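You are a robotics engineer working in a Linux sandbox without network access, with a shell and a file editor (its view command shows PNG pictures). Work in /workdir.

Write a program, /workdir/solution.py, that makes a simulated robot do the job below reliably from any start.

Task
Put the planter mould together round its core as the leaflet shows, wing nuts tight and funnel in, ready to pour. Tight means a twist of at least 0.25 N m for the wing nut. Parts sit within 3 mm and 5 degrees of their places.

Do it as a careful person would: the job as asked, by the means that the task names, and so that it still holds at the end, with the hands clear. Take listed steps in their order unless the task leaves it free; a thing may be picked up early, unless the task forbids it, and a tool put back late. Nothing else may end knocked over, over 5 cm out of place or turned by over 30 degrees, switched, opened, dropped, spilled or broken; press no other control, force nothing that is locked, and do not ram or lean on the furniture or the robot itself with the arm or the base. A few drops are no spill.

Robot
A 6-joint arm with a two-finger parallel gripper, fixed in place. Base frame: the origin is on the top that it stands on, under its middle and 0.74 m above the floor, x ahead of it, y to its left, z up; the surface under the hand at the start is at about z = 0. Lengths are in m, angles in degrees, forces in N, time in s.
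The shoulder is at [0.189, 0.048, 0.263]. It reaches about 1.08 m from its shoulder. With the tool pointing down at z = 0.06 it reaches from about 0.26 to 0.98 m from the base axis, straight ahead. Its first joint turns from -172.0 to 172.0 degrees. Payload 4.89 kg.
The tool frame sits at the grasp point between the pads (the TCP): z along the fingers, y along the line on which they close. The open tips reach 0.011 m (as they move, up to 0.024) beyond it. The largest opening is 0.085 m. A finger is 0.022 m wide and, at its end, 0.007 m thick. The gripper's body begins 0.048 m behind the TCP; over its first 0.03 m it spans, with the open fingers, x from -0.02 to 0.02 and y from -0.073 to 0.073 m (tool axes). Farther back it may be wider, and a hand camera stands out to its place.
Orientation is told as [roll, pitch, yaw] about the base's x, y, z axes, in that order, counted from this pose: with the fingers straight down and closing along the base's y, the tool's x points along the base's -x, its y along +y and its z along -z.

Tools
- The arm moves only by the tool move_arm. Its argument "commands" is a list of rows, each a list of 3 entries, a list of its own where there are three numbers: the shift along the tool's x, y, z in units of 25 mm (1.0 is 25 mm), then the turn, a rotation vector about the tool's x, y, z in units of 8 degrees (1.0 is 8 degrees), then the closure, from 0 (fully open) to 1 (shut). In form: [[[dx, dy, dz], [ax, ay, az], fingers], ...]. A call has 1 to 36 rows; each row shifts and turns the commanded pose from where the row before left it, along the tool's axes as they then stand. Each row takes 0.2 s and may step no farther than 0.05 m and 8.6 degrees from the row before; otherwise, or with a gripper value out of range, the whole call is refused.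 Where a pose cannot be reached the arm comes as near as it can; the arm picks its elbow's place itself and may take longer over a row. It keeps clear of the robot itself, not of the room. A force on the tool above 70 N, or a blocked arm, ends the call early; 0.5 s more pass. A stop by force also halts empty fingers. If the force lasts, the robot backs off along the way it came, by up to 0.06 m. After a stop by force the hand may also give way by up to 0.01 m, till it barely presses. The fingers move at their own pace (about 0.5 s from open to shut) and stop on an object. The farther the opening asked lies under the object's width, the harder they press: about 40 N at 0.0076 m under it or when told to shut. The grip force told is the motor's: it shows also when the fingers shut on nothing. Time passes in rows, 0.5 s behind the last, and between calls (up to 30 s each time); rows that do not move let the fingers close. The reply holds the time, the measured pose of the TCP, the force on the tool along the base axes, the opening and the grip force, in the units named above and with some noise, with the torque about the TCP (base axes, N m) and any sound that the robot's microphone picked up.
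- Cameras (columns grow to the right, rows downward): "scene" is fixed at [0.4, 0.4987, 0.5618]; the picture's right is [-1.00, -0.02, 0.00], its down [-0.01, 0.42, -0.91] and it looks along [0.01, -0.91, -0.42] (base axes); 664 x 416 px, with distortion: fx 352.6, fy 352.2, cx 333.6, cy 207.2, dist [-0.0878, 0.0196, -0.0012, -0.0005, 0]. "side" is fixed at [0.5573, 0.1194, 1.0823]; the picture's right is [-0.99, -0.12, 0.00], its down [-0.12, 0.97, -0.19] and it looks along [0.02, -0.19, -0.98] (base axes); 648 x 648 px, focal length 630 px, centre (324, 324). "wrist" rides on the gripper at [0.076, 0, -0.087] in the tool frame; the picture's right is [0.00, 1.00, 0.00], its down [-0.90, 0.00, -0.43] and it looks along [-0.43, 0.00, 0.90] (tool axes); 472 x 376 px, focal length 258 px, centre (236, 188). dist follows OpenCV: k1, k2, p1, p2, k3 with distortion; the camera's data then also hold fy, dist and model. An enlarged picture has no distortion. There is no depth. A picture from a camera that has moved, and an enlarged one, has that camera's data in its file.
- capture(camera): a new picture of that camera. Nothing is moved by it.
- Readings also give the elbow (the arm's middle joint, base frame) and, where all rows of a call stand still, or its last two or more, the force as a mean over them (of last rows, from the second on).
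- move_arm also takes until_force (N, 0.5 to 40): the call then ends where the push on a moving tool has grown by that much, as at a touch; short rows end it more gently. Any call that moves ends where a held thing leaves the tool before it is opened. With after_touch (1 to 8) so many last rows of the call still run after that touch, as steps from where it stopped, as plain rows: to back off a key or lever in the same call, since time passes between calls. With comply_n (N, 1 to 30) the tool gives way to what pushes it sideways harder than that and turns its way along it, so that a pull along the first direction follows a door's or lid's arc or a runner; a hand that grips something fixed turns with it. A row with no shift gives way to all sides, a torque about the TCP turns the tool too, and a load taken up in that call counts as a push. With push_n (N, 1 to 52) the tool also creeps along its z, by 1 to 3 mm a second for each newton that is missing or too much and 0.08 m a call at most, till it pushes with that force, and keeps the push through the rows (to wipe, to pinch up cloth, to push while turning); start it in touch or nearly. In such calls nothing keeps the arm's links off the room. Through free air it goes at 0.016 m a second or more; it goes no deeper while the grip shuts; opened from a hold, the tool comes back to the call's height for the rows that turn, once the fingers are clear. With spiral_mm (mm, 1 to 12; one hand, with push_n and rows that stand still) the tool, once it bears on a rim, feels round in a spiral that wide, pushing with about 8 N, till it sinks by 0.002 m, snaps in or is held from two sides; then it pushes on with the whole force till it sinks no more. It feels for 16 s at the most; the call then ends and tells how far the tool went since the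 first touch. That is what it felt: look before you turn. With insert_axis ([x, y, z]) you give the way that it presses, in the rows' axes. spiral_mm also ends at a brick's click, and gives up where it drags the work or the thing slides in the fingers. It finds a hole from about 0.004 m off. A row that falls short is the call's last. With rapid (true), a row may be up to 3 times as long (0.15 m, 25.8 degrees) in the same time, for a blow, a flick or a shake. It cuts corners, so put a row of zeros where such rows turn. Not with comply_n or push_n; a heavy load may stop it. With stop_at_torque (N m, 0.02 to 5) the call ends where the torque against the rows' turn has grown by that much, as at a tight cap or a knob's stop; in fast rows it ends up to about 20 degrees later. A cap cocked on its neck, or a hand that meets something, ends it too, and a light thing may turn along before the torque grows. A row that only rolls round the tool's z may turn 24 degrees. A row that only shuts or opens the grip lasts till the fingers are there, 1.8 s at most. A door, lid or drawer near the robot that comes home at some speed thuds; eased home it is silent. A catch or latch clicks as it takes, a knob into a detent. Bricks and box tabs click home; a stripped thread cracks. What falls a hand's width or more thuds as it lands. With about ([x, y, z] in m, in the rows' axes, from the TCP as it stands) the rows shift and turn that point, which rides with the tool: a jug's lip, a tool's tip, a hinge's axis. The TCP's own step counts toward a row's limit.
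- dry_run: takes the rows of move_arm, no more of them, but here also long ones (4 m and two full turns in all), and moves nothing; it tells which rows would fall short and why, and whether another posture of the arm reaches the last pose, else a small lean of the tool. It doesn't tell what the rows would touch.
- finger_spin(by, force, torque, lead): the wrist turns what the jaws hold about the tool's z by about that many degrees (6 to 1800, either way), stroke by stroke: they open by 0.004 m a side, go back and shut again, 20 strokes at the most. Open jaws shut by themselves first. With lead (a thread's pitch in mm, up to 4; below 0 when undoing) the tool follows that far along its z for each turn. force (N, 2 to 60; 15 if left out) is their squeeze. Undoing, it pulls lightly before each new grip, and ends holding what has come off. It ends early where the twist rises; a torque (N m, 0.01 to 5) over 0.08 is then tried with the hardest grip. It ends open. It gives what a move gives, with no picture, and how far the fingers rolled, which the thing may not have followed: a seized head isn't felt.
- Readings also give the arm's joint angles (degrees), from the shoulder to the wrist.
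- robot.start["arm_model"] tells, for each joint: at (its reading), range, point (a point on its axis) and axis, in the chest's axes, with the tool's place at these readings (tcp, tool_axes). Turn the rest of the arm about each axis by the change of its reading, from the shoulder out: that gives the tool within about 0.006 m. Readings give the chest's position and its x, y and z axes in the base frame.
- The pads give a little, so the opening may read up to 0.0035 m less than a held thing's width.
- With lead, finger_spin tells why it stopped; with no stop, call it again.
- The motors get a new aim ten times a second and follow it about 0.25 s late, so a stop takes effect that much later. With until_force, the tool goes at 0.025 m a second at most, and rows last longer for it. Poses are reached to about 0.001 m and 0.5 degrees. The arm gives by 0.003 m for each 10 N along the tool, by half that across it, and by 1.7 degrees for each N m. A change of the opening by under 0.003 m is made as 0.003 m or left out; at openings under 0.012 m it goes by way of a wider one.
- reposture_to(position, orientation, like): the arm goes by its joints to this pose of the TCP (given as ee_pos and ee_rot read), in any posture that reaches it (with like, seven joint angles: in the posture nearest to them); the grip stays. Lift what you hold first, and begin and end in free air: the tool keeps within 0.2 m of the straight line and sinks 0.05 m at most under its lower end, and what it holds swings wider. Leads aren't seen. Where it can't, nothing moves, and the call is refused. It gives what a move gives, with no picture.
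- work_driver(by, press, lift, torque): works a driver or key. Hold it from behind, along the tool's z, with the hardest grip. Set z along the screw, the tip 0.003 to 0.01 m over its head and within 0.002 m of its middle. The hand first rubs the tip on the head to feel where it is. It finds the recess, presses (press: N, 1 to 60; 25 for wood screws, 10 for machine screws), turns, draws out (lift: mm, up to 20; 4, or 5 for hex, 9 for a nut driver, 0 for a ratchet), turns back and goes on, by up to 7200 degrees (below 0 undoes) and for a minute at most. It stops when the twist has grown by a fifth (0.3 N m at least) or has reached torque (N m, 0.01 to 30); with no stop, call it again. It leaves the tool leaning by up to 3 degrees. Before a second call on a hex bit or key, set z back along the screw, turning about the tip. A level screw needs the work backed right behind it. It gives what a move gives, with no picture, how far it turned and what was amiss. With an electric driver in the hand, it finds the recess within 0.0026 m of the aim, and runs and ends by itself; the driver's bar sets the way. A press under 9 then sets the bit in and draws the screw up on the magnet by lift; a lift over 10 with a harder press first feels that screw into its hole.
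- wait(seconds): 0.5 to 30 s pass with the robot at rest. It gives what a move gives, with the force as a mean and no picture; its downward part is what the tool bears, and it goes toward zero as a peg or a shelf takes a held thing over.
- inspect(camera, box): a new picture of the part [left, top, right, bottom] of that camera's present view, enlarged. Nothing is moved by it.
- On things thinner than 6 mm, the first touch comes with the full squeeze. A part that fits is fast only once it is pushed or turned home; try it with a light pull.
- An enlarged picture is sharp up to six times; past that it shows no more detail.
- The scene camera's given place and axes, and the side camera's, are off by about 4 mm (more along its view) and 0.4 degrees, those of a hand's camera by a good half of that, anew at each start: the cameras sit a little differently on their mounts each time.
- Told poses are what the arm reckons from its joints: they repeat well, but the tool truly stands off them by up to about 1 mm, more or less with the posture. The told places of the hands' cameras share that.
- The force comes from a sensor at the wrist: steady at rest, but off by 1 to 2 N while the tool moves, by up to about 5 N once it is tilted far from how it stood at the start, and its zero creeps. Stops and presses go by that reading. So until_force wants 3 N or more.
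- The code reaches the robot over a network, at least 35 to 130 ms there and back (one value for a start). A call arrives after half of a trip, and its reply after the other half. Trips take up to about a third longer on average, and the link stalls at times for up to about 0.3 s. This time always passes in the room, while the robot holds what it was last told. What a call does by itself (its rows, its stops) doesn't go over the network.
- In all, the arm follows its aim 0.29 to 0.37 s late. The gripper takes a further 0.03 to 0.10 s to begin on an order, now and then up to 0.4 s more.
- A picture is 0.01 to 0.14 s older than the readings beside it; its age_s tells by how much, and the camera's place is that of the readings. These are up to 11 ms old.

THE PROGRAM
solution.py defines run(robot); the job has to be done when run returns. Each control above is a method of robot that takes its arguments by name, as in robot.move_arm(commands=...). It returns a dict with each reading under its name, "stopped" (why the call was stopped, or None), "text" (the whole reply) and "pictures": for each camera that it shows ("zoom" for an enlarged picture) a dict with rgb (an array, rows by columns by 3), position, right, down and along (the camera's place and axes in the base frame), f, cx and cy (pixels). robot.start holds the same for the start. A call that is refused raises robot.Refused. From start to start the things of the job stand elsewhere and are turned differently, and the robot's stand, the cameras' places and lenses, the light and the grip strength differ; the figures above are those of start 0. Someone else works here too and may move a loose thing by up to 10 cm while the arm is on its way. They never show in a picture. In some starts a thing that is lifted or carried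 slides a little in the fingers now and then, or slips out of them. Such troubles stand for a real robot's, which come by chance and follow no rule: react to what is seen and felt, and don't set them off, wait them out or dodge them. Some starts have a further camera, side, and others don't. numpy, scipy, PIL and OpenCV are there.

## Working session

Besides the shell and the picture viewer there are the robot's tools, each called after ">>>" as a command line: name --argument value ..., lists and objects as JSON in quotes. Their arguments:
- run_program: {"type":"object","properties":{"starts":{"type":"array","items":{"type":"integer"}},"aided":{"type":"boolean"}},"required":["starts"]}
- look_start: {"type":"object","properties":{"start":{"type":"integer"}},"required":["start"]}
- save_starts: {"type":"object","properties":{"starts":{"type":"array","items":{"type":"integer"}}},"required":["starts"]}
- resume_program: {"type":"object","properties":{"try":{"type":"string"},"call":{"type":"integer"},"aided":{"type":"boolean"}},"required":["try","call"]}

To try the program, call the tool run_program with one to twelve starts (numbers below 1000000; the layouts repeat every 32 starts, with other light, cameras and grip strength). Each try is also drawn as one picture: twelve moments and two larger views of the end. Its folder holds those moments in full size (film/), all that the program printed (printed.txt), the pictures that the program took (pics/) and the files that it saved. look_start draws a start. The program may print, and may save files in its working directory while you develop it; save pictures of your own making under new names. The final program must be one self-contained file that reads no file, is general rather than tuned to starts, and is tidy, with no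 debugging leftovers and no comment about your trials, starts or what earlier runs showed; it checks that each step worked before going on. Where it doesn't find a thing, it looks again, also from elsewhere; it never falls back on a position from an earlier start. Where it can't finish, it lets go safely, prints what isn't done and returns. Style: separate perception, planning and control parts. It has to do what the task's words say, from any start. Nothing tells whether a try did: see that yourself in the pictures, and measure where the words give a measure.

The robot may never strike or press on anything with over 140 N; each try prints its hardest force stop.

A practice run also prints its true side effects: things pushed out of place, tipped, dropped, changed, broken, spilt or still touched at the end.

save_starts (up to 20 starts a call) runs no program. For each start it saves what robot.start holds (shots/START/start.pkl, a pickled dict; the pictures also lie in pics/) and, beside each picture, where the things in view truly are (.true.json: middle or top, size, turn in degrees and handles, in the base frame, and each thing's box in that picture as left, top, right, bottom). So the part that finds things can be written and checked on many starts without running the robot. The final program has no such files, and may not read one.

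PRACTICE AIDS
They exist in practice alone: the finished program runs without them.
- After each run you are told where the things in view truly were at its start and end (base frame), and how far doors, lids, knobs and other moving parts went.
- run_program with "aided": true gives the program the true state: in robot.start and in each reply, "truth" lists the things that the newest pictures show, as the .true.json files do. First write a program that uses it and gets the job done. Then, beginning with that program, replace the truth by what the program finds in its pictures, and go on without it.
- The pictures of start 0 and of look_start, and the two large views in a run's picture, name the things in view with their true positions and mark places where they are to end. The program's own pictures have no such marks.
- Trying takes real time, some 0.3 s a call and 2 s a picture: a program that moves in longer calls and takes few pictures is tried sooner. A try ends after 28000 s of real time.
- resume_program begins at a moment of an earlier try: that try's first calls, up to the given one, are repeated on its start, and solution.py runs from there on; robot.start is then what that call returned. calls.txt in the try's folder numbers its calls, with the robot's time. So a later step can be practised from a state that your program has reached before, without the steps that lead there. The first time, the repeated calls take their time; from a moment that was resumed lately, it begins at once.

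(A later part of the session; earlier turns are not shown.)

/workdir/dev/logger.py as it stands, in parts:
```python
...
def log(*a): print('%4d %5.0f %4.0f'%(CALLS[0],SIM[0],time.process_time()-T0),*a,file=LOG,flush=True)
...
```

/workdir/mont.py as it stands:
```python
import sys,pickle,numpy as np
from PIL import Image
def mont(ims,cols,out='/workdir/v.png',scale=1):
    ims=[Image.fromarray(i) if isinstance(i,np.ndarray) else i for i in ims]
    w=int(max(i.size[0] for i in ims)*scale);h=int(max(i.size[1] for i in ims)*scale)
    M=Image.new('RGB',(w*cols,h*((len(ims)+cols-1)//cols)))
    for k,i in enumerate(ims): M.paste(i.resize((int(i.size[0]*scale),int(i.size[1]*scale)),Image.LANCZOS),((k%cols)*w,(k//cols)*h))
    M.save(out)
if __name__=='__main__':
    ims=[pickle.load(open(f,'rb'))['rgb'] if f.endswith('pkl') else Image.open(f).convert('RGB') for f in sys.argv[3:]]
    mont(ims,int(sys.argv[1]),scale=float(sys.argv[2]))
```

>>> run_program --starts '[0,1]'

```text
start 0: the program ran to its end; ended at 1462 s after 991 calls; force stops 0; side effects: none; picture: runs/018_start0/film.png
truly, at the start (base frame, m): clamping plate middle [0.614, -0.204, 0.066], turned 82.0 degrees; foot piece middle [0.791, -0.193, 0.017], turned -179.0 degrees; core middle [0.866, -0.092, 0.03], turned -7.0 degrees; side piece middle [0.342, -0.252, 0.033], turned 16.0 degrees; side piece middle [0.211, -0.025, 0.033], turned 162.0 degrees; side piece middle [0.448, -0.378, 0.033], turned 126.0 degrees; side piece middle [0.426, 0.017, 0.033], turned 2.0 degrees; collar middle [0.789, -0.344, 0.017], turned -177.0 degrees; clamp bar middle [0.218, -0.342, 0.007], turned 57.0 degrees; sprue funnel middle [0.911, -0.227, 0.024], turned 151.0 degrees; wing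 nut middle [0.484, -0.116, 0.008], turned -96.0 degrees; wing nut middle [0.429, -0.289, 0.008], turned -22.0 degrees; leaflet middle [0.554, -0.532, 0.133], turned -178.0 degrees; plaster planter middle [0.13, -0.55, 0.026], turned 180.0 degrees
truly, at the end (base frame, m): clamping plate middle [0.614, -0.204, 0.066], turned 82.0 degrees; foot piece middle [0.614, -0.204, 0.034], turned 172.0 degrees; core middle [0.614, -0.204, 0.069], turned -41.0 degrees; side piece middle [0.633, -0.23, 0.058], turned -98.0 degrees; side piece middle [0.337, 0.062, 0.013], turned -5.0 degrees; side piece middle [0.594, -0.178, 0.058], turned 82.0 degrees; side piece middle [0.587, -0.224, 0.058], turned 173.0 degrees; collar middle [0.789, -0.344, 0.017], turned -177.0 degrees; clamp bar middle [0.218, -0.342, 0.007], turned 57.0 degrees; sprue funnel middle [0.911, -0.227, 0.024], turned 151.0 degrees; wing nut middle [0.484, -0.116, 0.008], turned -96.0 degrees; wing nut middle [0.429, -0.289, 0.008], turned -22.0 degrees
Trying again: the side piece slipped out of the fingers.
Trying again: stopped on the way: stopped in row 3: the held thing left the tool; the commanded pose is now the measured one.
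Trying again: the side piece is not where it was seen.
Trying again: stopped on the way: the arm fell short.
Trying again: stopped on the way: the arm fell short.
Trying again: stopped on the way: the arm fell short.
Trying again: stopped on the way: the arm fell short.
Trying again: stopped on the way: the arm fell short.
Trying again: stopped on the way: the arm fell short.
Trying again: stopped on the way: the arm fell short.
Trying again: stopped on the way: the arm fell short.
Trying again: stopped on the way: the arm fell short.
Trying again: stopped on the way: the arm fell short.
Trying again: stopped on the way: the arm fell short.
Stopped: too many attempts failed. Not in place: side piece, collar, clamp bar, wing nut, wing nut, funnel.

start 1: the program ran to its end; ended at 963 s after 621 calls; force stops 0; side effects: none; picture: runs/018_start1/film.png
truly, at the start (base frame, m): clamping plate middle [0.476, -0.236, 0.066], turned -120.0 degrees; foot piece middle [0.309, -0.039, 0.017], turned -30.0 degrees; core middle [0.328, 0.212, 0.03], turned -27.0 degrees; side piece middle [0.524, -0.454, 0.033], turned 57.0 degrees; side piece middle [0.873, -0.441, 0.033], turned -158.0 degrees; side piece middle [0.619, -0.402, 0.033], turned 164.0 degrees; side piece middle [0.847, -0.225, 0.033], turned -11.0 degrees; collar middle [0.478, 0.052, 0.017], turned -65.0 degrees; clamp bar middle [0.72, -0.237, 0.007], turned 141.0 degrees; sprue funnel middle [0.437, 0.247, 0.024], turned 99.0 degrees; wing nut middle [0.711, -0.342, 0.008], turned 169.0 degrees; wing nut middle [0.747, -0.46, 0.008], turned 102.0 degrees; leaflet middle [0.728, 0.085, 0.133], turned -46.0 degrees
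truly, at the end (base frame, m): clamping plate middle [0.476, -0.235, 0.066], turned -120.0 degrees; foot piece middle [0.476, -0.236, 0.034], turned -30.0 degrees; core middle [0.476, -0.236, 0.069], turned -88.0 degrees; side piece middle [0.444, -0.244, 0.058], turned 150.0 degrees; side piece middle [0.507, -0.227, 0.058], turned -30.0 degrees; side piece middle [0.468, -0.204, 0.058], turned 60.0 degrees; side piece middle [0.485, -0.267, 0.058], turned -120.0 degrees; collar middle [0.476, -0.236, 0.09], turned -96.0 degrees; clamp bar middle [0.476, -0.236, 0.115], turned 61.0 degrees; sprue funnel middle [0.476, -0.237, 0.132], turned 25.0 degrees; wing nut middle [0.436, -0.305, 0.133], turned 162.0 degrees; wing nut middle [0.515, -0.166, 0.133], turned -28.0 degrees; leaflet middle [0.728, 0.085, 0.133], turned -46.0 degrees
Trying again: the foot piece lies otherwise than planned for.
Trying again: the wing nut met something above the table.
Trying again: the wing nut met something above the table.
Trying again: the wing nut met something above the table.
The mould is assembled, the wing nuts are tight and the funnel is in.
```

```bash
cd /workdir && grep -v "   mv" runs/018_start0/log.txt | cut -c1-190 | sed -n 1,150p
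```

```text
   9    11    1 leaflet leaf@555,-530,132 y-178 r0 wall -90.7 0.630 ['o001', 'o002', 'o003', 'o004']
   9    11    1 sweep 0.45 False
  10    16    1  see [ 710. -224.    0.] 0.45 True tilt 0
  12    16    2   rec o005 0.96 plat@616,-204,63 y83 r0 like 0.99
  13    16    2   rec o006 0.92 foot@793,-192,12 y1 r0 like 0.99
  14    16    3   rec o007 0.83 coll@791,-343,13 y0 r0 like 0.93
  14    16    4   rec o008 0.11 wing@867,-294,8 y45 r1 like 0.54
  15    16    5   rec o009 0.94 funn@911,-226,22 y0 r0 like 0.96
  16    16    5   rec o010 0.77 core@865,-92,30 y0 r0 like 0.98
  17    16    5   rec o011 0.00 none at [951. -55.] 
  18    16    5   rec o012 0.00 none at [1096.  -19.] 
  18    16    5  observed o013 eye [ 601. -218.  436.]  foreign 2379 | foot@793,-192,12 y1 r0, coll@791,-343,13 y0 r0, funn@911,-226,22 y0 r0, core@865,-92,30 y0 r0
  19    24    5  see [ 311. -309.    0.] 0.45 True tilt 20
  21    24    6   rec o014 0.83 clam@219,-343,6 y58 r0 like 0.97
  22    24    7   rec o015 0.19 core@142,-555,16 y-19 r1 like 0.74
  23    24    7   rec o016 0.81 side@426,14,32 y46 r0 like 0.94
  24    24    8   rec o017 0.79 side@448,-377,32 y171 r0 like 0.87
  25    24    8   rec o018 0.70 side@342,-253,32 y60 r0 like 0.87
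  26    24    8   rec o019 0.00 none at [  53. -563.] 
  27    24    9   rec o020 0.75 wing@483,-118,8 y-95 r1 like 0.89
  28    24    9   rec o021 0.45 wing@428,-290,8 y-22 r1 like 0.63
  29    24   10   rec o022 0.00 none at [ 675. -338.] 
  29    24   10  observed o023 eye [ 320. -366.  446.]  foreign 1644 | foot@793,-192,12 y1 r0, coll@791,-343,13 y0 r0, funn@911,-226,22 y0 r0, core@865,-92,30 y0 r0, clam@219,-343,6 y58 r0, 
  30    32   10  see [ -41. -115.    0.] 0.45 True tilt 28
  32    32   11   rec o024 0.81 side@208,-25,32 y-153 r0 like 0.92
  33    32   11   rec o025 0.00 none at [ 190. -349.] 
  34    32   11   rec o026 0.00 none at [198. 110.] 
  34    32   11  observed o027 eye [  80. -164.  431.]  foreign 370 | foot@793,-192,12 y1 r0, coll@791,-343,13 y0 r0, funn@911,-226,22 y0 r0, core@865,-92,30 y0 r0, clam@219,-343,6 y58 r0, s
  36    44   11  see [1110.  106.    0.] 0.45 True tilt 20
  37    44   11  observed o028 eye [998. -12. 419.]  foreign 370 | foot@793,-192,12 y1 r0, coll@791,-343,13 y0 r0, funn@911,-226,22 y0 r0, core@865,-92,30 y0 r0, clam@219,-343,6 y58 r0, side
  38    49   11  see [1002. -522.    0.] 0.45 True tilt 20
  40    49   12   rec o029 0.11 wing@870,-295,8 y100 r1 like 0.56
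  41    49   12   rec o030 0.00 none at [1013. -257.] 
  42    49   12   rec o031 0.00 none at [1078. -114.] 
  42    49   12  observed o032 eye [ 797. -530.  399.]  foreign 314 | foot@793,-192,12 y1 r0, coll@791,-343,13 y0 r0, funn@911,-226,22 y0 r0, core@865,-92,30 y0 r0, clam@219,-343,6 y58 r0, s
  44    60   13  see [107. 189.   0.] 0.45 True tilt 0
  46    60   13   rec o033 0.00 none at [ 38. 126.] 
  46    60   13  observed o034 eye [203. 134. 437.]  foreign 314 | foot@793,-192,12 y1 r0, coll@791,-343,13 y0 r0, funn@911,-226,22 y0 r0, core@865,-92,30 y0 r0, clam@219,-343,6 y58 r0, side
  48    74   13  see [  35. -545.    0.] 0.45 True tilt 0
  50    74   14   rec o035 0.20 core@121,-552,17 y159 r1 like 0.65
  51    74   14   rec o036 0.07 wing@-34,-214,8 y-152 r1 like 0.48
  52    74   14   rec o037 0.00 none at [  34. -558.] 
  53    74   14   rec o038 0.00 none at [ 345. -617.] 
  53    74   14  observed o039 eye [ 116. -472.  437.]  foreign 350 | foot@793,-192,12 y1 r0, coll@791,-343,13 y0 r0, funn@911,-226,22 y0 r0, core@865,-92,30 y0 r0, clam@219,-343,6 y58 r0, s
  54    81   15  see [ 616. -204.   36.] 0.5 True tilt 0
  56    85   15  see [ 616. -204.   36.] 0.22 True tilt 0
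  58    89   15  see [ 616. -204.   36.] 0.22 True tilt 0
  60    94   15  see [ 616. -204.   36.] 0.22 True tilt 0
  61    94   15 calib 0.98 [-2.2  -0.13 -0.38  0.    0.   -0.03] [ 0.91 -1.75 -4.91 -4.11 -2.84 -0.98 -2.81]
  61    94   15 align [-0.11 -0.82  0.  ] [ 75.55  -0.13 -86.43]
  61    94   15 leaflet leaf@555,-533,132 y-178 r0 wall -89.8 0.638 
  61    94   15 == ADVANCE foot piece
  62    97   15  see [ 793. -192.   12.] 0.28 True tilt 0
  63    97   15   fit o040 observe coll 0.95  [-1.  -2.2  0.   0.   0.   0. ]
  63    97   15   fit o041 observe funn 0.96  [ 1.5 -0.6  0.1  0.   0.   0. ]
  63    97   15   fit o042 observe core 0.90  [0.8 0.9 0.1 0.  0.  0. ]
  64    97   16   rec o043 0.90 foot@791,-193,15 y1 r0 like 1.00
  65    97   16   rec o044 0.11 wing@866,-302,8 y66 r1 like 0.57
  65    97   16  observed o045 eye [ 793. -264.  288.]  foreign 337 | coll@790,-345,13 y0 r0, funn@912,-227,22 y0 r0, core@866,-91,30 y0 r0, clam@219,-343,6 y58 r0, side@426,14,32 y46 r0, si
  65    97   17  plan width 50 slant 0 tilt 0>0 final effort 25
  68   108   17   fit o046 pick foot 0.91  [ 0.2 -0.6  0.2  0.   0.   0. ]
  75   119   17   fit o047 held foot 0.90  [ 0.5  0.   0.1 -0.1 -0.1 -0.1]
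  76   119   17   fit o048 both plat 0.97  [-0.4 -0.  -0.1  0.   0.   0. ]
  78   121   17   fit o049 held foot 0.88  [-0.  0.  0.  0.  0.  0.]
  79   121   18   fit o050 both plat 0.98  [ 0.5  0.1 -0.3  0.   0.  -0.1]
  80   124   18   lowered 8 [ 0.  -0.8 -0.2 -0.1 -0.1 -0.3]
  83   127   18   fit o051 confirm foot 0.90  [-0.1 -0.5 -0.2 -0.1  0.1 -0.2]
  83   127   18 == ADVANCE core
  84   130   18  see [866. -91.  30.] 0.28 True tilt 0
  85   130   18   fit o052 observe funn 0.85/0.85  [-0.4 -1.4  0.1  0.   0.   0. ]
  86   130   18   rec o053 0.95 core@866,-92,30 y0 r0 like 0.98
  87   130   19   rec o054 0.20 wing@867,-297,8 y86 r1 like 0.65
  87   130   19  observed o055 eye [893. -25. 305.]  foreign 337 | coll@790,-345,13 y0 r0, funn@912,-228,22 y0 r0, clam@219,-343,6 y58 r0, side@426,14,32 y46 r0, side@448,-377,32 y171 r0, si
  87   130   19  plan width 12 slant 0 tilt 0>0 final effort 18
  89   134   19   fit o056 pick core 0.92  [-0.1 -0.  -0.3  0.   0.   0. ]
  96   145   20   fit o057 held core 0.86  [-0.5  0.1 -0.5 -0.2  0.   0. ]
  97   145   20   fit o058 both plat 0.90  [-0.2 -0.1 -0.1  0.   0.   0.1]
  99   147   20   fit o059 held core 0.87  [ 0.1  0.2  0.3 -0.2  0.   0. ]
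 100   147   20   fit o060 both plat 0.87  [ 0.3 -0.   0.1  0.   0.   0. ]
 102   152   20   lowered 8 [ 0.1 -1.1  0.7  0.2 -0.2 -0.4]
 105   155   20   fit o061 confirm core 0.80/0.80  [ 0.2 -0.8  0.7 -0.2  0.1 -0. ]
 105   155   20 == ADVANCE side piece
 106   158   20  see [ 448. -377.   32.] 0.28 True tilt 0
 107   158   21   fit o062 observe side 0.83/0.82  [-1.5  1.   0.1  0.   0.   0. ]
 107   158   21   fit o063 observe wing 0.91  [ 0.1 -0.1 -0.   0.  -0.   0.2]
 108   158   21   rec o064 0.82 side@448,-378,33 y171 r0 like 0.86
 109   158   21   rec o065 0.00 none at [  96. -191.] 
 109   158   21  observed o066 eye [ 510. -343.  307.]  foreign 401 | coll@790,-345,13 y0 r0, funn@912,-228,22 y0 r0, clam@219,-343,6 y58 r0, side@426,14,32 y46 r0, side@341,-252,32 y60 r0, 
 109   158   22  plan width 19 slant 0 tilt 0>0 final effort 4
 111   163   22   fit o067 pick side 0.97  [-0.1 -0.1 -0.2  0.   0.  -0. ]
 115   170   22 ## Trying again: the side piece slipped out of the fingers.
 116   172   22 == ADVANCE side piece
 117   174   22  see [ 448. -379.   33.] 0.28 True tilt 0
 118   174   22   fit o068 observe wing 0.92  [-0.   0.1 -0.   0.   0.   0. ]
 119   174   23   rec o069 0.88 side@498,-382,13 y173 r1 like 0.98
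 119   174   23  observed o070 eye [ 411. -315.  308.]  foreign 401 | coll@790,-345,13 y0 r0, funn@912,-228,22 y0 r0, clam@219,-343,6 y58 r0, side@426,14,32 y46 r0, side@341,-252,32 y60 r0, 
 120   180   23  see [ 498. -382.   13.] 0.28 True tilt 0
 121   180   23   fit o071 observe wing 0.93  [-0.   0.1 -0.  -0.   0.  -0.1]
 122   180   24   rec o072 0.91 side@498,-383,13 y173 r1 like 0.99
 122   180   24  observed o073 eye [ 436. -423.  288.]  foreign 401 | coll@790,-345,13 y0 r0, funn@912,-228,22 y0 r0, clam@219,-343,6 y58 r0, side@426,14,32 y46 r0, side@341,-252,32 y60 r0, 
 122   180   25  plan width 65 slant 90 tilt 0>0 stage side@600,80,13 y-120 r1 effort 543
 124   184   25   fit o074 pick side 0.85  [ 0.  -0.  -0.2 -0.  -0.   0. ]
 132   199   25   fit o075 held side 0.81/0.80  [ 0.6  0.5 -1.1  1.1 -0.6  0.1]
 137   207   25 == ADVANCE side piece
 138   209   25  see [601.  80.  13.] 0.28 True tilt 0
 140   209   26   rec o076 0.92 side@600,80,13 y-120 r1 like 0.98
 140   209   26  observed o077 eye [558.  23. 288.]  foreign 401 | coll@790,-345,13 y0 r0, funn@912,-228,22 y0 r0, clam@219,-343,6 y58 r0, side@426,14,32 y46 r0, side@341,-252,32 y60 r0, win
 140   209   28  plan width 65 slant 45 tilt 45>45 stage side@600,80,33 y150 r0 effort 113
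 142   214   28   fit o078 pick side 0.97  [ 0.3 -0.5 -1.1  0.  -0.  -0. ]
 149   230   29   fit o079 held side 0.97  [ 0.6 -0.5 -0.6 -1.  -1.4  3. ]
 155   240   29 == ADVANCE side piece
 157   244   29  see [600.  79.  33.] 0.28 True tilt 0
 159   244   30   rec o080 0.85 side@598,80,33 y152 r0 like 0.90
 159   244   30  observed o081 eye [543. 124. 308.]  foreign 401 | coll@790,-345,13 y0 r0, funn@912,-228,22 y0 r0, clam@219,-343,6 y58 r0, side@426,14,32 y46 r0, side@341,-252,32 y60 r0, win
 159   244   30  plan width 19 slant 0 tilt 0>0 final effort 4
 161   250   31   fit o082 pick side 0.97  [ 0.2 -0.2 -0.6  0.   0.   0.1]
 168   261   31   fit o083 held side 0.93  [-0.4  0.3  0.1 -0.5 -0.2  0. ]
 169   261   31   fit o084 both plat 0.88  [-0.1 -0.1  0.1  0.   0.   0. ]
 171   263   31   fit o085 held side 0.91  [ 0.   0.1  0.1 -0.   0.1 -0. ]
 172   263   31   fit o086 both plat 0.87  [ 0.2 -0.4  0.   0.   0.  -0. ]
 175   270   31   lowered 8 [0.2 0.7 6.5 0.  0.  0.1]
 178   274   31   fit o087 held side 0.90  [ 0.   0.1 -6.3 -0.8 -0.6  0. ]
 179   274   32   fit o088 both plat 0.87  [-0.1  0.3  0.   0.   0.  -0. ]
 183   282   32   lowered 15 [ 0.2 -0.6 -0.1 -0.1  0.1 -0.3]
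 186   285   32   fit o089 confirm side 0.92  [ 0.5 -0.1  0.   0.4 -0.1 -0.4]
 186   285   32 == ADVANCE side piece
 187   288   32  see [426.  14.  32.] 0.28 True tilt 0
 189   288   32   rec o090 0.86 side@426,16,33 y47 r0 like 0.92
 190   288   32   rec o091 0.00 none at [92. 49.] 
 190   288   33  observed o092 eye [477.  68. 307.]  foreign 498 | coll@790,-345,13 y0 r0, funn@912,-228,22 y0 r0, clam@219,-343,6 y58 r0, side@341,-252,32 y60 r0, wing@483,-118,8 y-95 r1, w
 190   288   33  plan width 19 slant 0 tilt 0>0 final effort 4
 193   301   33   fit o093 pick side 0.96  [ 0.3 -0.2 -0.4  0.   0.   0. ]
 200   318   33   fit o094 held side 0.91  [ 0.2 -0.2 -0.5 -0.  -0.2 -0.1]
 201   318   33   fit o095 both plat 0.88  [ 0.1  0.2  0.1  0.   0.  -0. ]
 203   320   33   fit o096 held side 0.92  [ 0. -0. -0. -0.  0. -0.]
 204   320   33   fit o097 both plat 0.90  [-0.1 -0.2  0.2  0.   0.   0. ]
 209   329   34   lowered 8 [-0.4 -0.4 -0.7 -0.1  0.   0.2]
 212   332   34   fit o098 confirm side 0.92  [-0.2 -0.1 -0.5 -0.2 -0.1  0.2]
 212   332   34 == ADVANCE side piece
 213   335   34  see [ 341. -252.   32.] 0.28 True tilt 0
 214   335   34   fit o099 observe clam 0.94  [-1.9 -0.1  0.1  0.   0.  -0.2]
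 214   335   34   fit o100 observe wing 0.80/0.80  [ 0.3  0.1 -0.  -0.  -0.   0.1]
 215   335   34   rec o101 0.86 side@342,-252,33 y61 r0 like 0.91
 216   335   34  observed o102 eye [ 337. -181.  308.]  foreign 443 | coll@790,-345,13 y0 r0, funn@912,-228,22 y0 r0, clam@217,-343,6 y57 r0, wing@483,-118,8 y-95 r1, wing@429,-289,8 y-22 r1
 216   335   35  plan width 19 slant 0 tilt 0>0 final effort 4
 218   339   35   fit o103 pick side 0.94  [-0.1 -0.3 -0.5  0.   0.   0. ]
 225   353   35   fit o104 held side 0.92  [-0.1  0.2 -0.2 -0.1  0.1 -1.6]
 226   353   35   fit o105 both plat 0.87  [-0.2  0.  -0.1  0.   0.   0. ]
 228   355   35   fit o106 held side 0.91  [-0.  -0.  -0.1 -0.   0.  -0. ]
 229   355   35   fit o107 both plat 0.89  [ 0.3 -0.  -0.1  0.   0.   0. ]
```

View /workdir/runs/018_start1/film.png

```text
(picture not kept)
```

```bash
cd /workdir && cat > lg.sh <<'E'
#!/bin/bash
# lg.sh run from to [width]: log lines by call number
awk -v a=$2 -v b=$3 '$1>=a && $1<=b' runs/$1/log.txt | sed -E 's/ +/ /g; s/\| .*//; s/stopped in row//; s/the force on the tool changed.*/touch/' | cut -c1-${4:-170}
E
chmod +x lg.sh; ./lg.sh 018_start0 111 116;  ./lg.sh 018_start0 172 183; grep -n "##" runs/018_start0/log.txt | cut -c1-120 | head -6
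```

```text
 111 163 22 fit o067 pick side 0.97 [-0.1 -0.1 -0.2 0. 0. -0. ]
 112 165 22 mv 8 {'until_force': 8} z99.7 off [-0.1 -0.7 0.2 0.2 0.2 0.1] F [-0.3 -0.5 -0.1] Tz 0.01 w32.3 q6 40 
 113 167 22 mv 6 {'until_force': 8} z79.4 off [-0.4 -1.4 0.2 -0. -0.1 0.2] F [-0.7 -0.2 -0.1] Tz 0.00 w32.3 q6 40 
 114 168 22 mv 1 z79.4 off [-0.3 -0.5 0.2 -0. -0.1 -0.3] F [-0.9 -0.5 -0.5] Tz 0.00 w18.9 q6 41 
 115 170 22 mv 4 z103.7 off [-0.6 -0.7 -0. -0. -0.1 -0.3] F [-0.9 -0.3 -1. ] Tz -0.02 w0.0 q6 41 STOP  4: the held thing left the tool; the commande
 115 170 22 ## Trying again: the side piece slipped out of the fingers.
 116 172 22 == ADVANCE side piece
 172 263 31 fit o086 both plat 0.87 [ 0.2 -0.4 0. 0. 0. -0. ]
 173 264 31 mv 1 z186.6 off [ 0.6 0.7 -0.3 0.3 -0. -0.1] F [-0.9 -0.7 -0.5] Tz -0.01 w18.9 q6 110 
 174 268 31 mv 16 {'until_force': 8} z111.5 off [ 0.6 1.5 0.2 0.2 -0. 0.1] F [-0.8 1.2 2.3] Tz -0.04 w18.9 q6 110 
 175 270 31 mv 5 {'until_force': 8} z111.5 off [0.8 1.4 0.7 0.3 0. 0. ] F [-0.6 0.1 1. ] Tz -0.01 w18.9 q6 110 STOP  4: touch
 175 270 31 lowered 8 [0.2 0.7 6.5 0. 0. 0.1]
 177 274 31 mv 1 z187.7 off [0.7 1.5 0.7 0. 0. 0.2] F [-1.1 -1.1 -1.2] Tz -0.01 w18.9 q6 110 
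 178 274 31 fit o087 held side 0.90 [ 0. 0.1 -6.3 -0.8 -0.6 0. ]
 179 274 32 fit o088 both plat 0.87 [-0.1 0.3 0. 0. 0. -0. ]
 180 275 32 mv 1 z193.3 off [ 0.5 0.4 0.2 0.2 -0. -0.4] F [-0.4 -0.5 -1.4] Tz -0.02 w18.9 q6 110 
 181 276 32 mv 1 z193.0 off [ 0.4 0.9 -0.1 -0.1 -0.1 -0.3] F [-0.1 -0.4 -1.3] Tz -0.02 w18.9 q6 110 
 182 280 32 mv 16 {'until_force': 15} z116.9 off [ 0.6 1.2 -0.5 0.2 -0.1 -0.1] F [-0.4 -0.1 -0.7] Tz 0.00 w18.9 q6 110 
 183 282 32 mv 5 {'until_force': 15} z111.2 off [ 0.9 0.7 1.8 0.1 -0.1 -0.4] F [-2.3 0.6 4.9] Tz 0.00 w18.9 q6 110 
 183 282 32 lowered 15 [ 0.2 -0.6 -0.1 -0.1 0.1 -0.3]
107: 115   170   22 ## Trying again: the side piece slipped out of the fingers.
238: 264   410   38 ## Trying again: stopped on the way: stopped in row 3: the held thing left the tool; the commanded p
249: 273   422   40 ## Trying again: the side piece is not where it was seen.
319: 348   527   56 ## Trying again: stopped on the way: the arm fell short.
376: 408   618   68 ## Trying again: stopped on the way: the arm fell short.
380: 409   619   68 ## Trying again: stopped on the way: the arm fell short.
```

```bash
cd /workdir && ./lg.sh 018_start0 252 412 150 | grep -v "observe \|  mv 1 "
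```

```text
 252 394 37 mv 7 {'until_force': 5} z71.1 off [-0.9 0.3 -0.2 0.2 0.1 0.4] F [-0.8 -1.2 1.8] Tz -0.08 w19.1 q6 -21 STOP  7: touch
 253 395 37 mv 1 z71.1 off [-0.8 0.3 -0.2 0.2 0.1 0.4] F [-0.6 -1.4 1.4] Tz -0.09 w39.3 q6 -21 
 254 397 37 == ADVANCE side piece
 255 398 37 see [440. 60. 32.] 0.28 True tilt 20
 257 398 37 rec o113 0.93 side@440,61,33 y-90 r0 like 0.98
 257 398 37 observed o114 eye [470. 47. 315.] foreign 280 
 257 398 38 plan width 19 slant 0 tilt 0>0 final effort 4
 259 401 38 fit o115 pick side 0.96 [ 0.2 0.1 -0.6 0. 0. -0. ]
 260 404 38 mv 8 {'until_force': 8} z99.6 off [-0.9 0.1 0.3 0.1 0.1 0.2] F [-0.7 -0.7 0.4] Tz 0.00 w31.3 q6 -12 
 261 406 38 mv 6 {'until_force': 8} z79.3 off [-1.2 0.4 0.2 0.2 0.2 0.3] F [-0.4 -0.8 -0.4] Tz 0.00 w31.3 q6 -12 
 262 407 38 mv 1 z79.4 off [-1.3 0.4 0.3 0.2 0.2 0.4] F [-0.5 -0.4 0.1] Tz 0.00 w18.9 q6 -12 
 264 410 38 mv 3 z193.5 off [-2.1 -0. -0.1 0.1 0. 0.3] F [-1. -0.6 -0.5] Tz -0.03 w0.0 q6 -12 STOP  3: the held thing left the tool; the commande
 264 410 38 ## Trying again: stopped on the way:  3: the held thing left the tool; the commanded pose is now the measured one.
 265 412 38 == ADVANCE side piece
 266 413 38 mv 1 z218.3 off [-2.3 0.4 0.2 -0. -0.2 0.4] F [-1. 0. -0.3] Tz 0.00 w0.0 q6 -6 
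 266 413 38 see [440. 60. 33.] 0.28 True tilt 0
 268 413 38 rec o116 0.57 side@339,61,12 y-95 r2 like 0.95
 268 413 39 observed o117 eye [366. 68. 308.] foreign 280 
 269 416 39 see [339. 61. 12.] 0.28 True tilt 0
 271 416 39 rec o118 0.55 side@338,62,12 y85 r2 like 0.94
 271 416 39 observed o119 eye [279. 100. 288.] foreign 280 
 271 416 40 plan width 65 slant 45 tilt 45>45 stage side@440,60,33 y60 r0 effort 106
 273 422 40 fit o120 pick side 0.34/0.35 FAIL [-0. 0. 0. 0. 0. 0.]
 273 422 40 ## Trying again: the side piece is not where it was seen.
 274 424 40 == ADVANCE side piece
 276 433 40 see [338. 62. 12.] 0.28 True tilt 0
 278 433 41 rec o121 0.38 side@338,61,13 y-97 r2 like 0.91
 279 433 41 rec o122 0.00 none at [118. -30.] 
 280 433 41 rec o123 0.00 none at [118. 37.] 
 281 433 41 observed o124 eye [335. -11. 286.] foreign 492 
 281 433 41 sweep 0.3 False
 282 438 41 see [335. 67. 0.] 0.3 True tilt 20
 284 438 42 rec o125 0.35 side@340,64,14 y-95 r2 like 0.85
 285 438 42 rec o126 0.00 none at [108. 17.] 
 286 438 42 rec o127 0.00 none at [ 110. -179.] 
 287 438 42 observed o128 eye [390. 163. 283.] foreign 608 
 288 446 42 see [ 891. -311. 0.] 0.3 True tilt 0
 290 446 43 rec o129 0.07 wing@891,-288,8 y-180 r1 like 0.51
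 291 446 43 observed o130 eye [ 922. -382. 291.] foreign 594 
 293 456 43 see [ 128. -558. 0.] 0.3 True tilt 20
 295 456 44 rec o131 0.20 core@134,-545,17 y114 r1 like 0.65
 296 456 44 rec o132 0.00 none at [ 33. -556.] 
 297 456 44 observed o133 eye [ 67. -515. 293.] foreign 578 
 298 460 44 see [ 106. -184. 0.] 0.3 True tilt 35
 300 460 45 rec o134 0.05 wing@80,-213,8 y9 r1 like 0.45
 301 460 45 rec o135 0.31 side@342,61,14 y85 r2 like 0.83
 301 460 45 observed o136 eye [ 79. -381. 230.] foreign 737 
 301 460 45 see [ -32. -186. 0.] 0.3 False tilt 35
 301 460 45 sweep 0.42 True
 302 464 45 see [ 135. -295. 0.] 0.42 True tilt 0
 304 464 46 rec o137 0.18 core@145,-557,17 y31 r1 like 0.73
 305 464 46 rec o138 0.13 wing@-11,-212,8 y-159 r1 like 0.39
 306 464 47 rec o139 0.00 none at [360. 50.] 
 308 464 47 rec o140 0.00 none at [ 464. -405.] 
 308 464 47 observed o141 eye [ 42. -345. 411.] foreign 500 
 309 470 47 see [ 511. -443. 0.] 0.42 True tilt 0
 310 470 47 observed o142 eye [ 457. -535. 412.] foreign 500 
 311 474 47 see [ 869. -275. 0.] 0.42 True tilt 0
 313 474 48 rec o143 0.14 wing@893,-335,8 y1 r1 like 0.45
 314 474 48 rec o144 0.00 none at [1141. -59.] 
 314 474 48 observed o145 eye [ 861. -383. 412.] foreign 500 
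 315 479 48 see [610. 11. 0.] 0.42 True tilt 0
 317 479 49 rec o146 0.42 side@337,61,13 y83 r2 like 0.86
 317 479 49 observed o147 eye [638. -91. 410.] foreign 493 
 318 483 49 see [1059. 14. 0.] 0.42 True tilt 20
 319 483 49 observed o148 eye [990. -63. 410.] foreign 493 
 320 488 49 see [ 934. -523. 0.] 0.42 True tilt 20
 322 488 50 rec o149 0.10 wing@878,-283,11 y0 r0 like 0.56
 324 488 50 rec o150 0.00 none at [1127. -231.] 
 324 488 50 observed o151 eye [ 836. -551. 411.] foreign 548 
 325 497 50 see [250. 41. 0.] 0.42 True tilt 20
 327 497 51 rec o152 0.44 side@337,62,13 y-95 r2 like 0.89
 328 497 51 rec o153 0.00 none at [ 33. 139.] 
 329 497 51 rec o154 0.00 none at [602. 105.] 
 329 497 51 observed o155 eye [160. 93. 415.] foreign 548 
 330 505 51 see [ 5. -508. 0.] 0.42 True tilt 20
 332 505 52 rec o156 0.05 coll@-8,-231,48 y142 r1 like 0.59
 333 505 53 rec o157 0.21 core@139,-545,17 y70 r1 like 0.67
 334 505 53 rec o158 0.00 none at [ 41. -556.] 
 334 505 53 observed o159 eye [ 49. -483. 423.] foreign 689 
 335 510 53 see [ 364. -605. 0.] 0.42 True tilt 28
 337 510 53 rec o160 0.21 core@124,-564,17 y55 r1 like 0.64
 337 510 53 observed o161 eye [ 158. -449. 337.] foreign 629 
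 338 515 53 see [ 488. -227. 0.] 0.42 True tilt 0
 340 515 54 rec o162 0.15 wing@865,-301,8 y-89 r1 like 0.70
 341 515 54 observed o163 eye [ 384. -202. 413.] foreign 617 
 342 518 54 see [ 716. -137. 0.] 0.42 True tilt 0
 344 518 55 rec o164 0.13 wing@872,-330,8 y-180 r1 like 0.59
 344 518 55 observed o165 eye [ 611. -142. 412.] foreign 629 
 345 522 55 see [445. 121. 0.] 0.42 True tilt 20
 347 522 56 rec o166 0.41 side@338,61,13 y86 r2 like 0.93
 347 522 56 observed o167 eye [479. 162. 422.] foreign 629 
 348 527 56 mv 19 z338.7 off [-0.3 0.3 0.6 0.4 0.1 0.2] F [-0.3 -1.2 0.4] Tz -0.06 w82.3 q6 58 STOP the arm fell short
 348 527 56 ## Trying again: stopped on the way: the arm fell short.
 348 527 56 == ADVANCE side piece
 348 527 56 sweep 0.3 False
 349 533 56 see [ 9. -196. 0.] 0.3 True tilt 28
 351 533 57 rec o168 0.05 wing@-29,-189,8 y-30 r1 like 0.51
 351 533 57 observed o169 eye [ 18. -355. 258.] foreign 630 
 352 539 57 see [ 112. -553. 0.] 0.3 True tilt 0
 354 539 57 rec o170 0.15 core@139,-561,17 y112 r1 like 0.62
 355 539 57 rec o171 0.00 none at [ 33. -560.] 
 355 539 57 observed o172 eye [ 86. -480. 295.] foreign 625 
 356 547 58 see [341. 63. 0.] 0.3 True tilt 28
 358 547 58 rec o173 0.43 side@338,61,12 y87 r2 like 0.92
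 358 547 58 observed o174 eye [347. 150. 292.] foreign 623 
 359 554 58 see [ 887. -310. 0.] 0.3 True tilt 0
 361 554 59 rec o175 0.00 none at [ 887. -311.] 
 362 554 59 observed o176 eye [ 812. -301. 294.] foreign 623 
 362 554 59 sweep 0.42 True
 363 556 59 see [ 890. -310. 0.] 0.42 True tilt 0
 365 556 60 rec o177 0.07 wing@867,-333,8 y114 r1 like 0.36
 367 556 60 observed o178 eye [ 785. -298. 412.] foreign 623 
 368 561 60 see [ 575. -280. 0.] 0.42 True tilt 0
 370 561 60 rec o179 0.12 wing@859,-303,8 y-108 r1 like 0.56
 370 561 61 observed o180 eye [ 471. -252. 412.] foreign 614 
 371 564 61 see [ 262. -264. 0.] 0.42 True tilt 20
 373 564 61 rec o181 0.35 side@337,59,14 y-96 r2 like 0.89
 374 564 62 rec o182 0.15 core@120,-544,17 y-61 r1 like 0.73
 375 564 62 rec o183 0.12 wing@85,-213,8 y-176 r1 like 0.38
 376 564 62 observed o184 eye [ 268. -315. 423.] foreign 544 
 377 568 62 see [ 265. -539. 0.] 0.42 True tilt 1
 379 568 63 rec o185 0.19 core@123,-550,17 y-70 r1 like 0.68
 380 568 63 rec o186 0.00 none at [ 21. -562.] 
 380 568 63 observed o187 eye [ 203. -452. 413.] foreign 544 
 381 572 63 see [ 5. -218. 0.] 0.42 True tilt 28
 383 572 63 rec o188 0.34 side@341,62,14 y85 r2 like 0.84
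 384 572 64 rec o189 0.13 wing@-39,-208,8 y-0 r1 like 0.53
 384 572 64 observed o190 eye [ 18. -343. 405.] foreign 461 
 385 578 64 see [358. 99. 0.] 0.42 True tilt 0
 387 578 65 rec o191 0.39 side@339,62,13 y87 r2 like 0.92
 387 578 65 observed o192 eye [353. 205. 408.] foreign 461 
 388 584 65 see [1036. 38. 0.] 0.42 True tilt 20
 390 584 65 rec o193 0.07 wing@918,-303,12 y95 r0 like 0.19
 390 584 65 observed o194 eye [992. 63. 422.] foreign 452 
 391 587 66 see [773. 81. 0.] 0.42 True tilt 0
 393 587 66 rec o195 0.17 wing@865,-293,8 y63 r1 like 0.59
 394 587 66 rec o196 0.00 none at [351. 71.] 
 394 587 66 observed o197 eye [872. 119. 412.] foreign 440 
 395 594 66 see [ 677. -536. 0.] 0.42 True tilt 0
 397 594 67 observed o198 eye [ 783. -529. 412.] foreign 440 
 398 596 67 see [1025. -494. 0.] 0.42 True tilt 35
 400 596 67 rec o199 0.10 wing@863,-331,12 y162 r0 like 0.47
 401 596 67 rec o200 0.00 none at [ 904. -276.] 
 401 596 67 observed o201 eye [ 903. -401. 396.] foreign 440 
 403 606 68 see [ -46. -556. 0.] 0.42 True tilt 20
 405 606 68 rec o202 0.17 core@138,-558,17 y113 r1 like 0.62
 406 606 68 rec o203 0.00 none at [ 38. -557.] 
 406 606 68 observed o204 eye [ 87. -475. 393.] foreign 440 
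 408 618 68 mv 59 z360.3 off [ 0.1 0.3 0. -0. -0. 0.2] F [-0.3 -0.9 -0.2] Tz -0.02 w82.3 q6 -134 STOP the arm fell short
 408 618 68 ## Trying again: stopped on the way: the arm fell short.
 408 618 68 == ADVANCE side piece
 408 618 68 sweep 0.3 False
 409 619 68 mv 9 z356.4 off [ 0.4 0.2 0.5 0. 0.2 -0.2] F [-0.8 -0.7 -0.2] Tz 0.00 w82.3 q6 -134 STOP the arm fell short
 409 619 68 ## Trying again: stopped on the way: the arm fell short.
 409 619 68 == ADVANCE side piece
 409 619 68 sweep 0.3 False
 410 621 69 see [340. 62. 0.] 0.3 True tilt 20
 412 621 69 rec o205 0.32 side@340,65,15 y85 r2 like 0.85
```

```bash
cd /workdir && python3 mont.py 3 0.9 runs/018_start0/o{118,120,121,125,173,072}_*.jpg; grep -E "^ *(348|408|409|410) " runs/018_start0/calls.txt; ls runs/018_start0 | grep -v "^o[0-9]"; grep "fell short" runs/018_start0/log.txt | grep mv | cut -c1-150
```

```text
348 526.7 s move_arm
408 617.7 s move_arm
409 618.9 s move_arm
410 621.4 s move_arm
calls.txt
film
film.png
log.txt
pics
printed.txt
solution.py
 348   527   56    mv 19  z338.7 off [-0.3  0.3  0.6  0.4  0.1  0.2] F [-0.3 -1.2  0.4] Tz -0.06 w82.3 q6 58 STOP the arm fell short
 408   618   68    mv 59  z360.3 off [ 0.1  0.3  0.  -0.  -0.   0.2] F [-0.3 -0.9 -0.2] Tz -0.02 w82.3 q6 -134 STOP the arm fell short
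 409   619   68    mv 9  z356.4 off [ 0.4  0.2  0.5  0.   0.2 -0.2] F [-0.8 -0.7 -0.2] Tz 0.00 w82.3 q6 -134 STOP the arm fell short
 517   760   91    mv 26  z305.5 off [0. 0. 0. 0. 0. 0.] F [-0.3 -1.   0.8] Tz -0.05 w82.3 q6 -12 STOP the arm fell short
 562   834  101    mv 35  z346.6 off [-0.4  0.1  1.5  0.2 -0.  -0. ] F [-0.2 -0.9  0.4] Tz -0.02 w82.3 q6 4 STOP the arm fell short
 607   908  111    mv 35  z345.2 off [ 0.6 -1.2 -0.5  0.3 -0.4  0. ] F [ 0.  -1.3  0.8] Tz -0.04 w82.3 q6 3 STOP the arm fell short
 653   976  122    mv 40  z330.0 off [-0.1 -0.3  1.2  0.4  0.1 -0.1] F [-0.2 -1.4  0.5] Tz -0.02 w82.3 q6 -106 STOP the arm fell short
 853  1248  172    mv 39  z305.8 off [-0.4 -0.3 -1.   0.1  0.  -0.2] F [ 0.  -1.1  0.9] Tz -0.03 w82.3 q6 -82 STOP the arm fell short
 902  1321  185    mv 35  z305.5 off [ 0.1 -0.3 -0.7  0.1  0.1 -0.1] F [ 0.1 -0.5  1.2] Tz -0.05 w82.3 q6 -39 STOP the arm fell short
 943  1385  194    mv 32  z327.8 off [-0.3 -0.9 -0.4 -0.1 -0.1 -0.1] F [-0.2 -0.2  0.3] Tz 0.01 w82.3 q6 -94 STOP the arm fell short
 990  1456  206    mv 37  z308.1 off [ 0.  -0.2  1.2 -0.2 -0.1 -0. ] F [-0.4 -0.2 -0.1] Tz -0.02 w82.3 q6 -44 STOP the arm fell short
```

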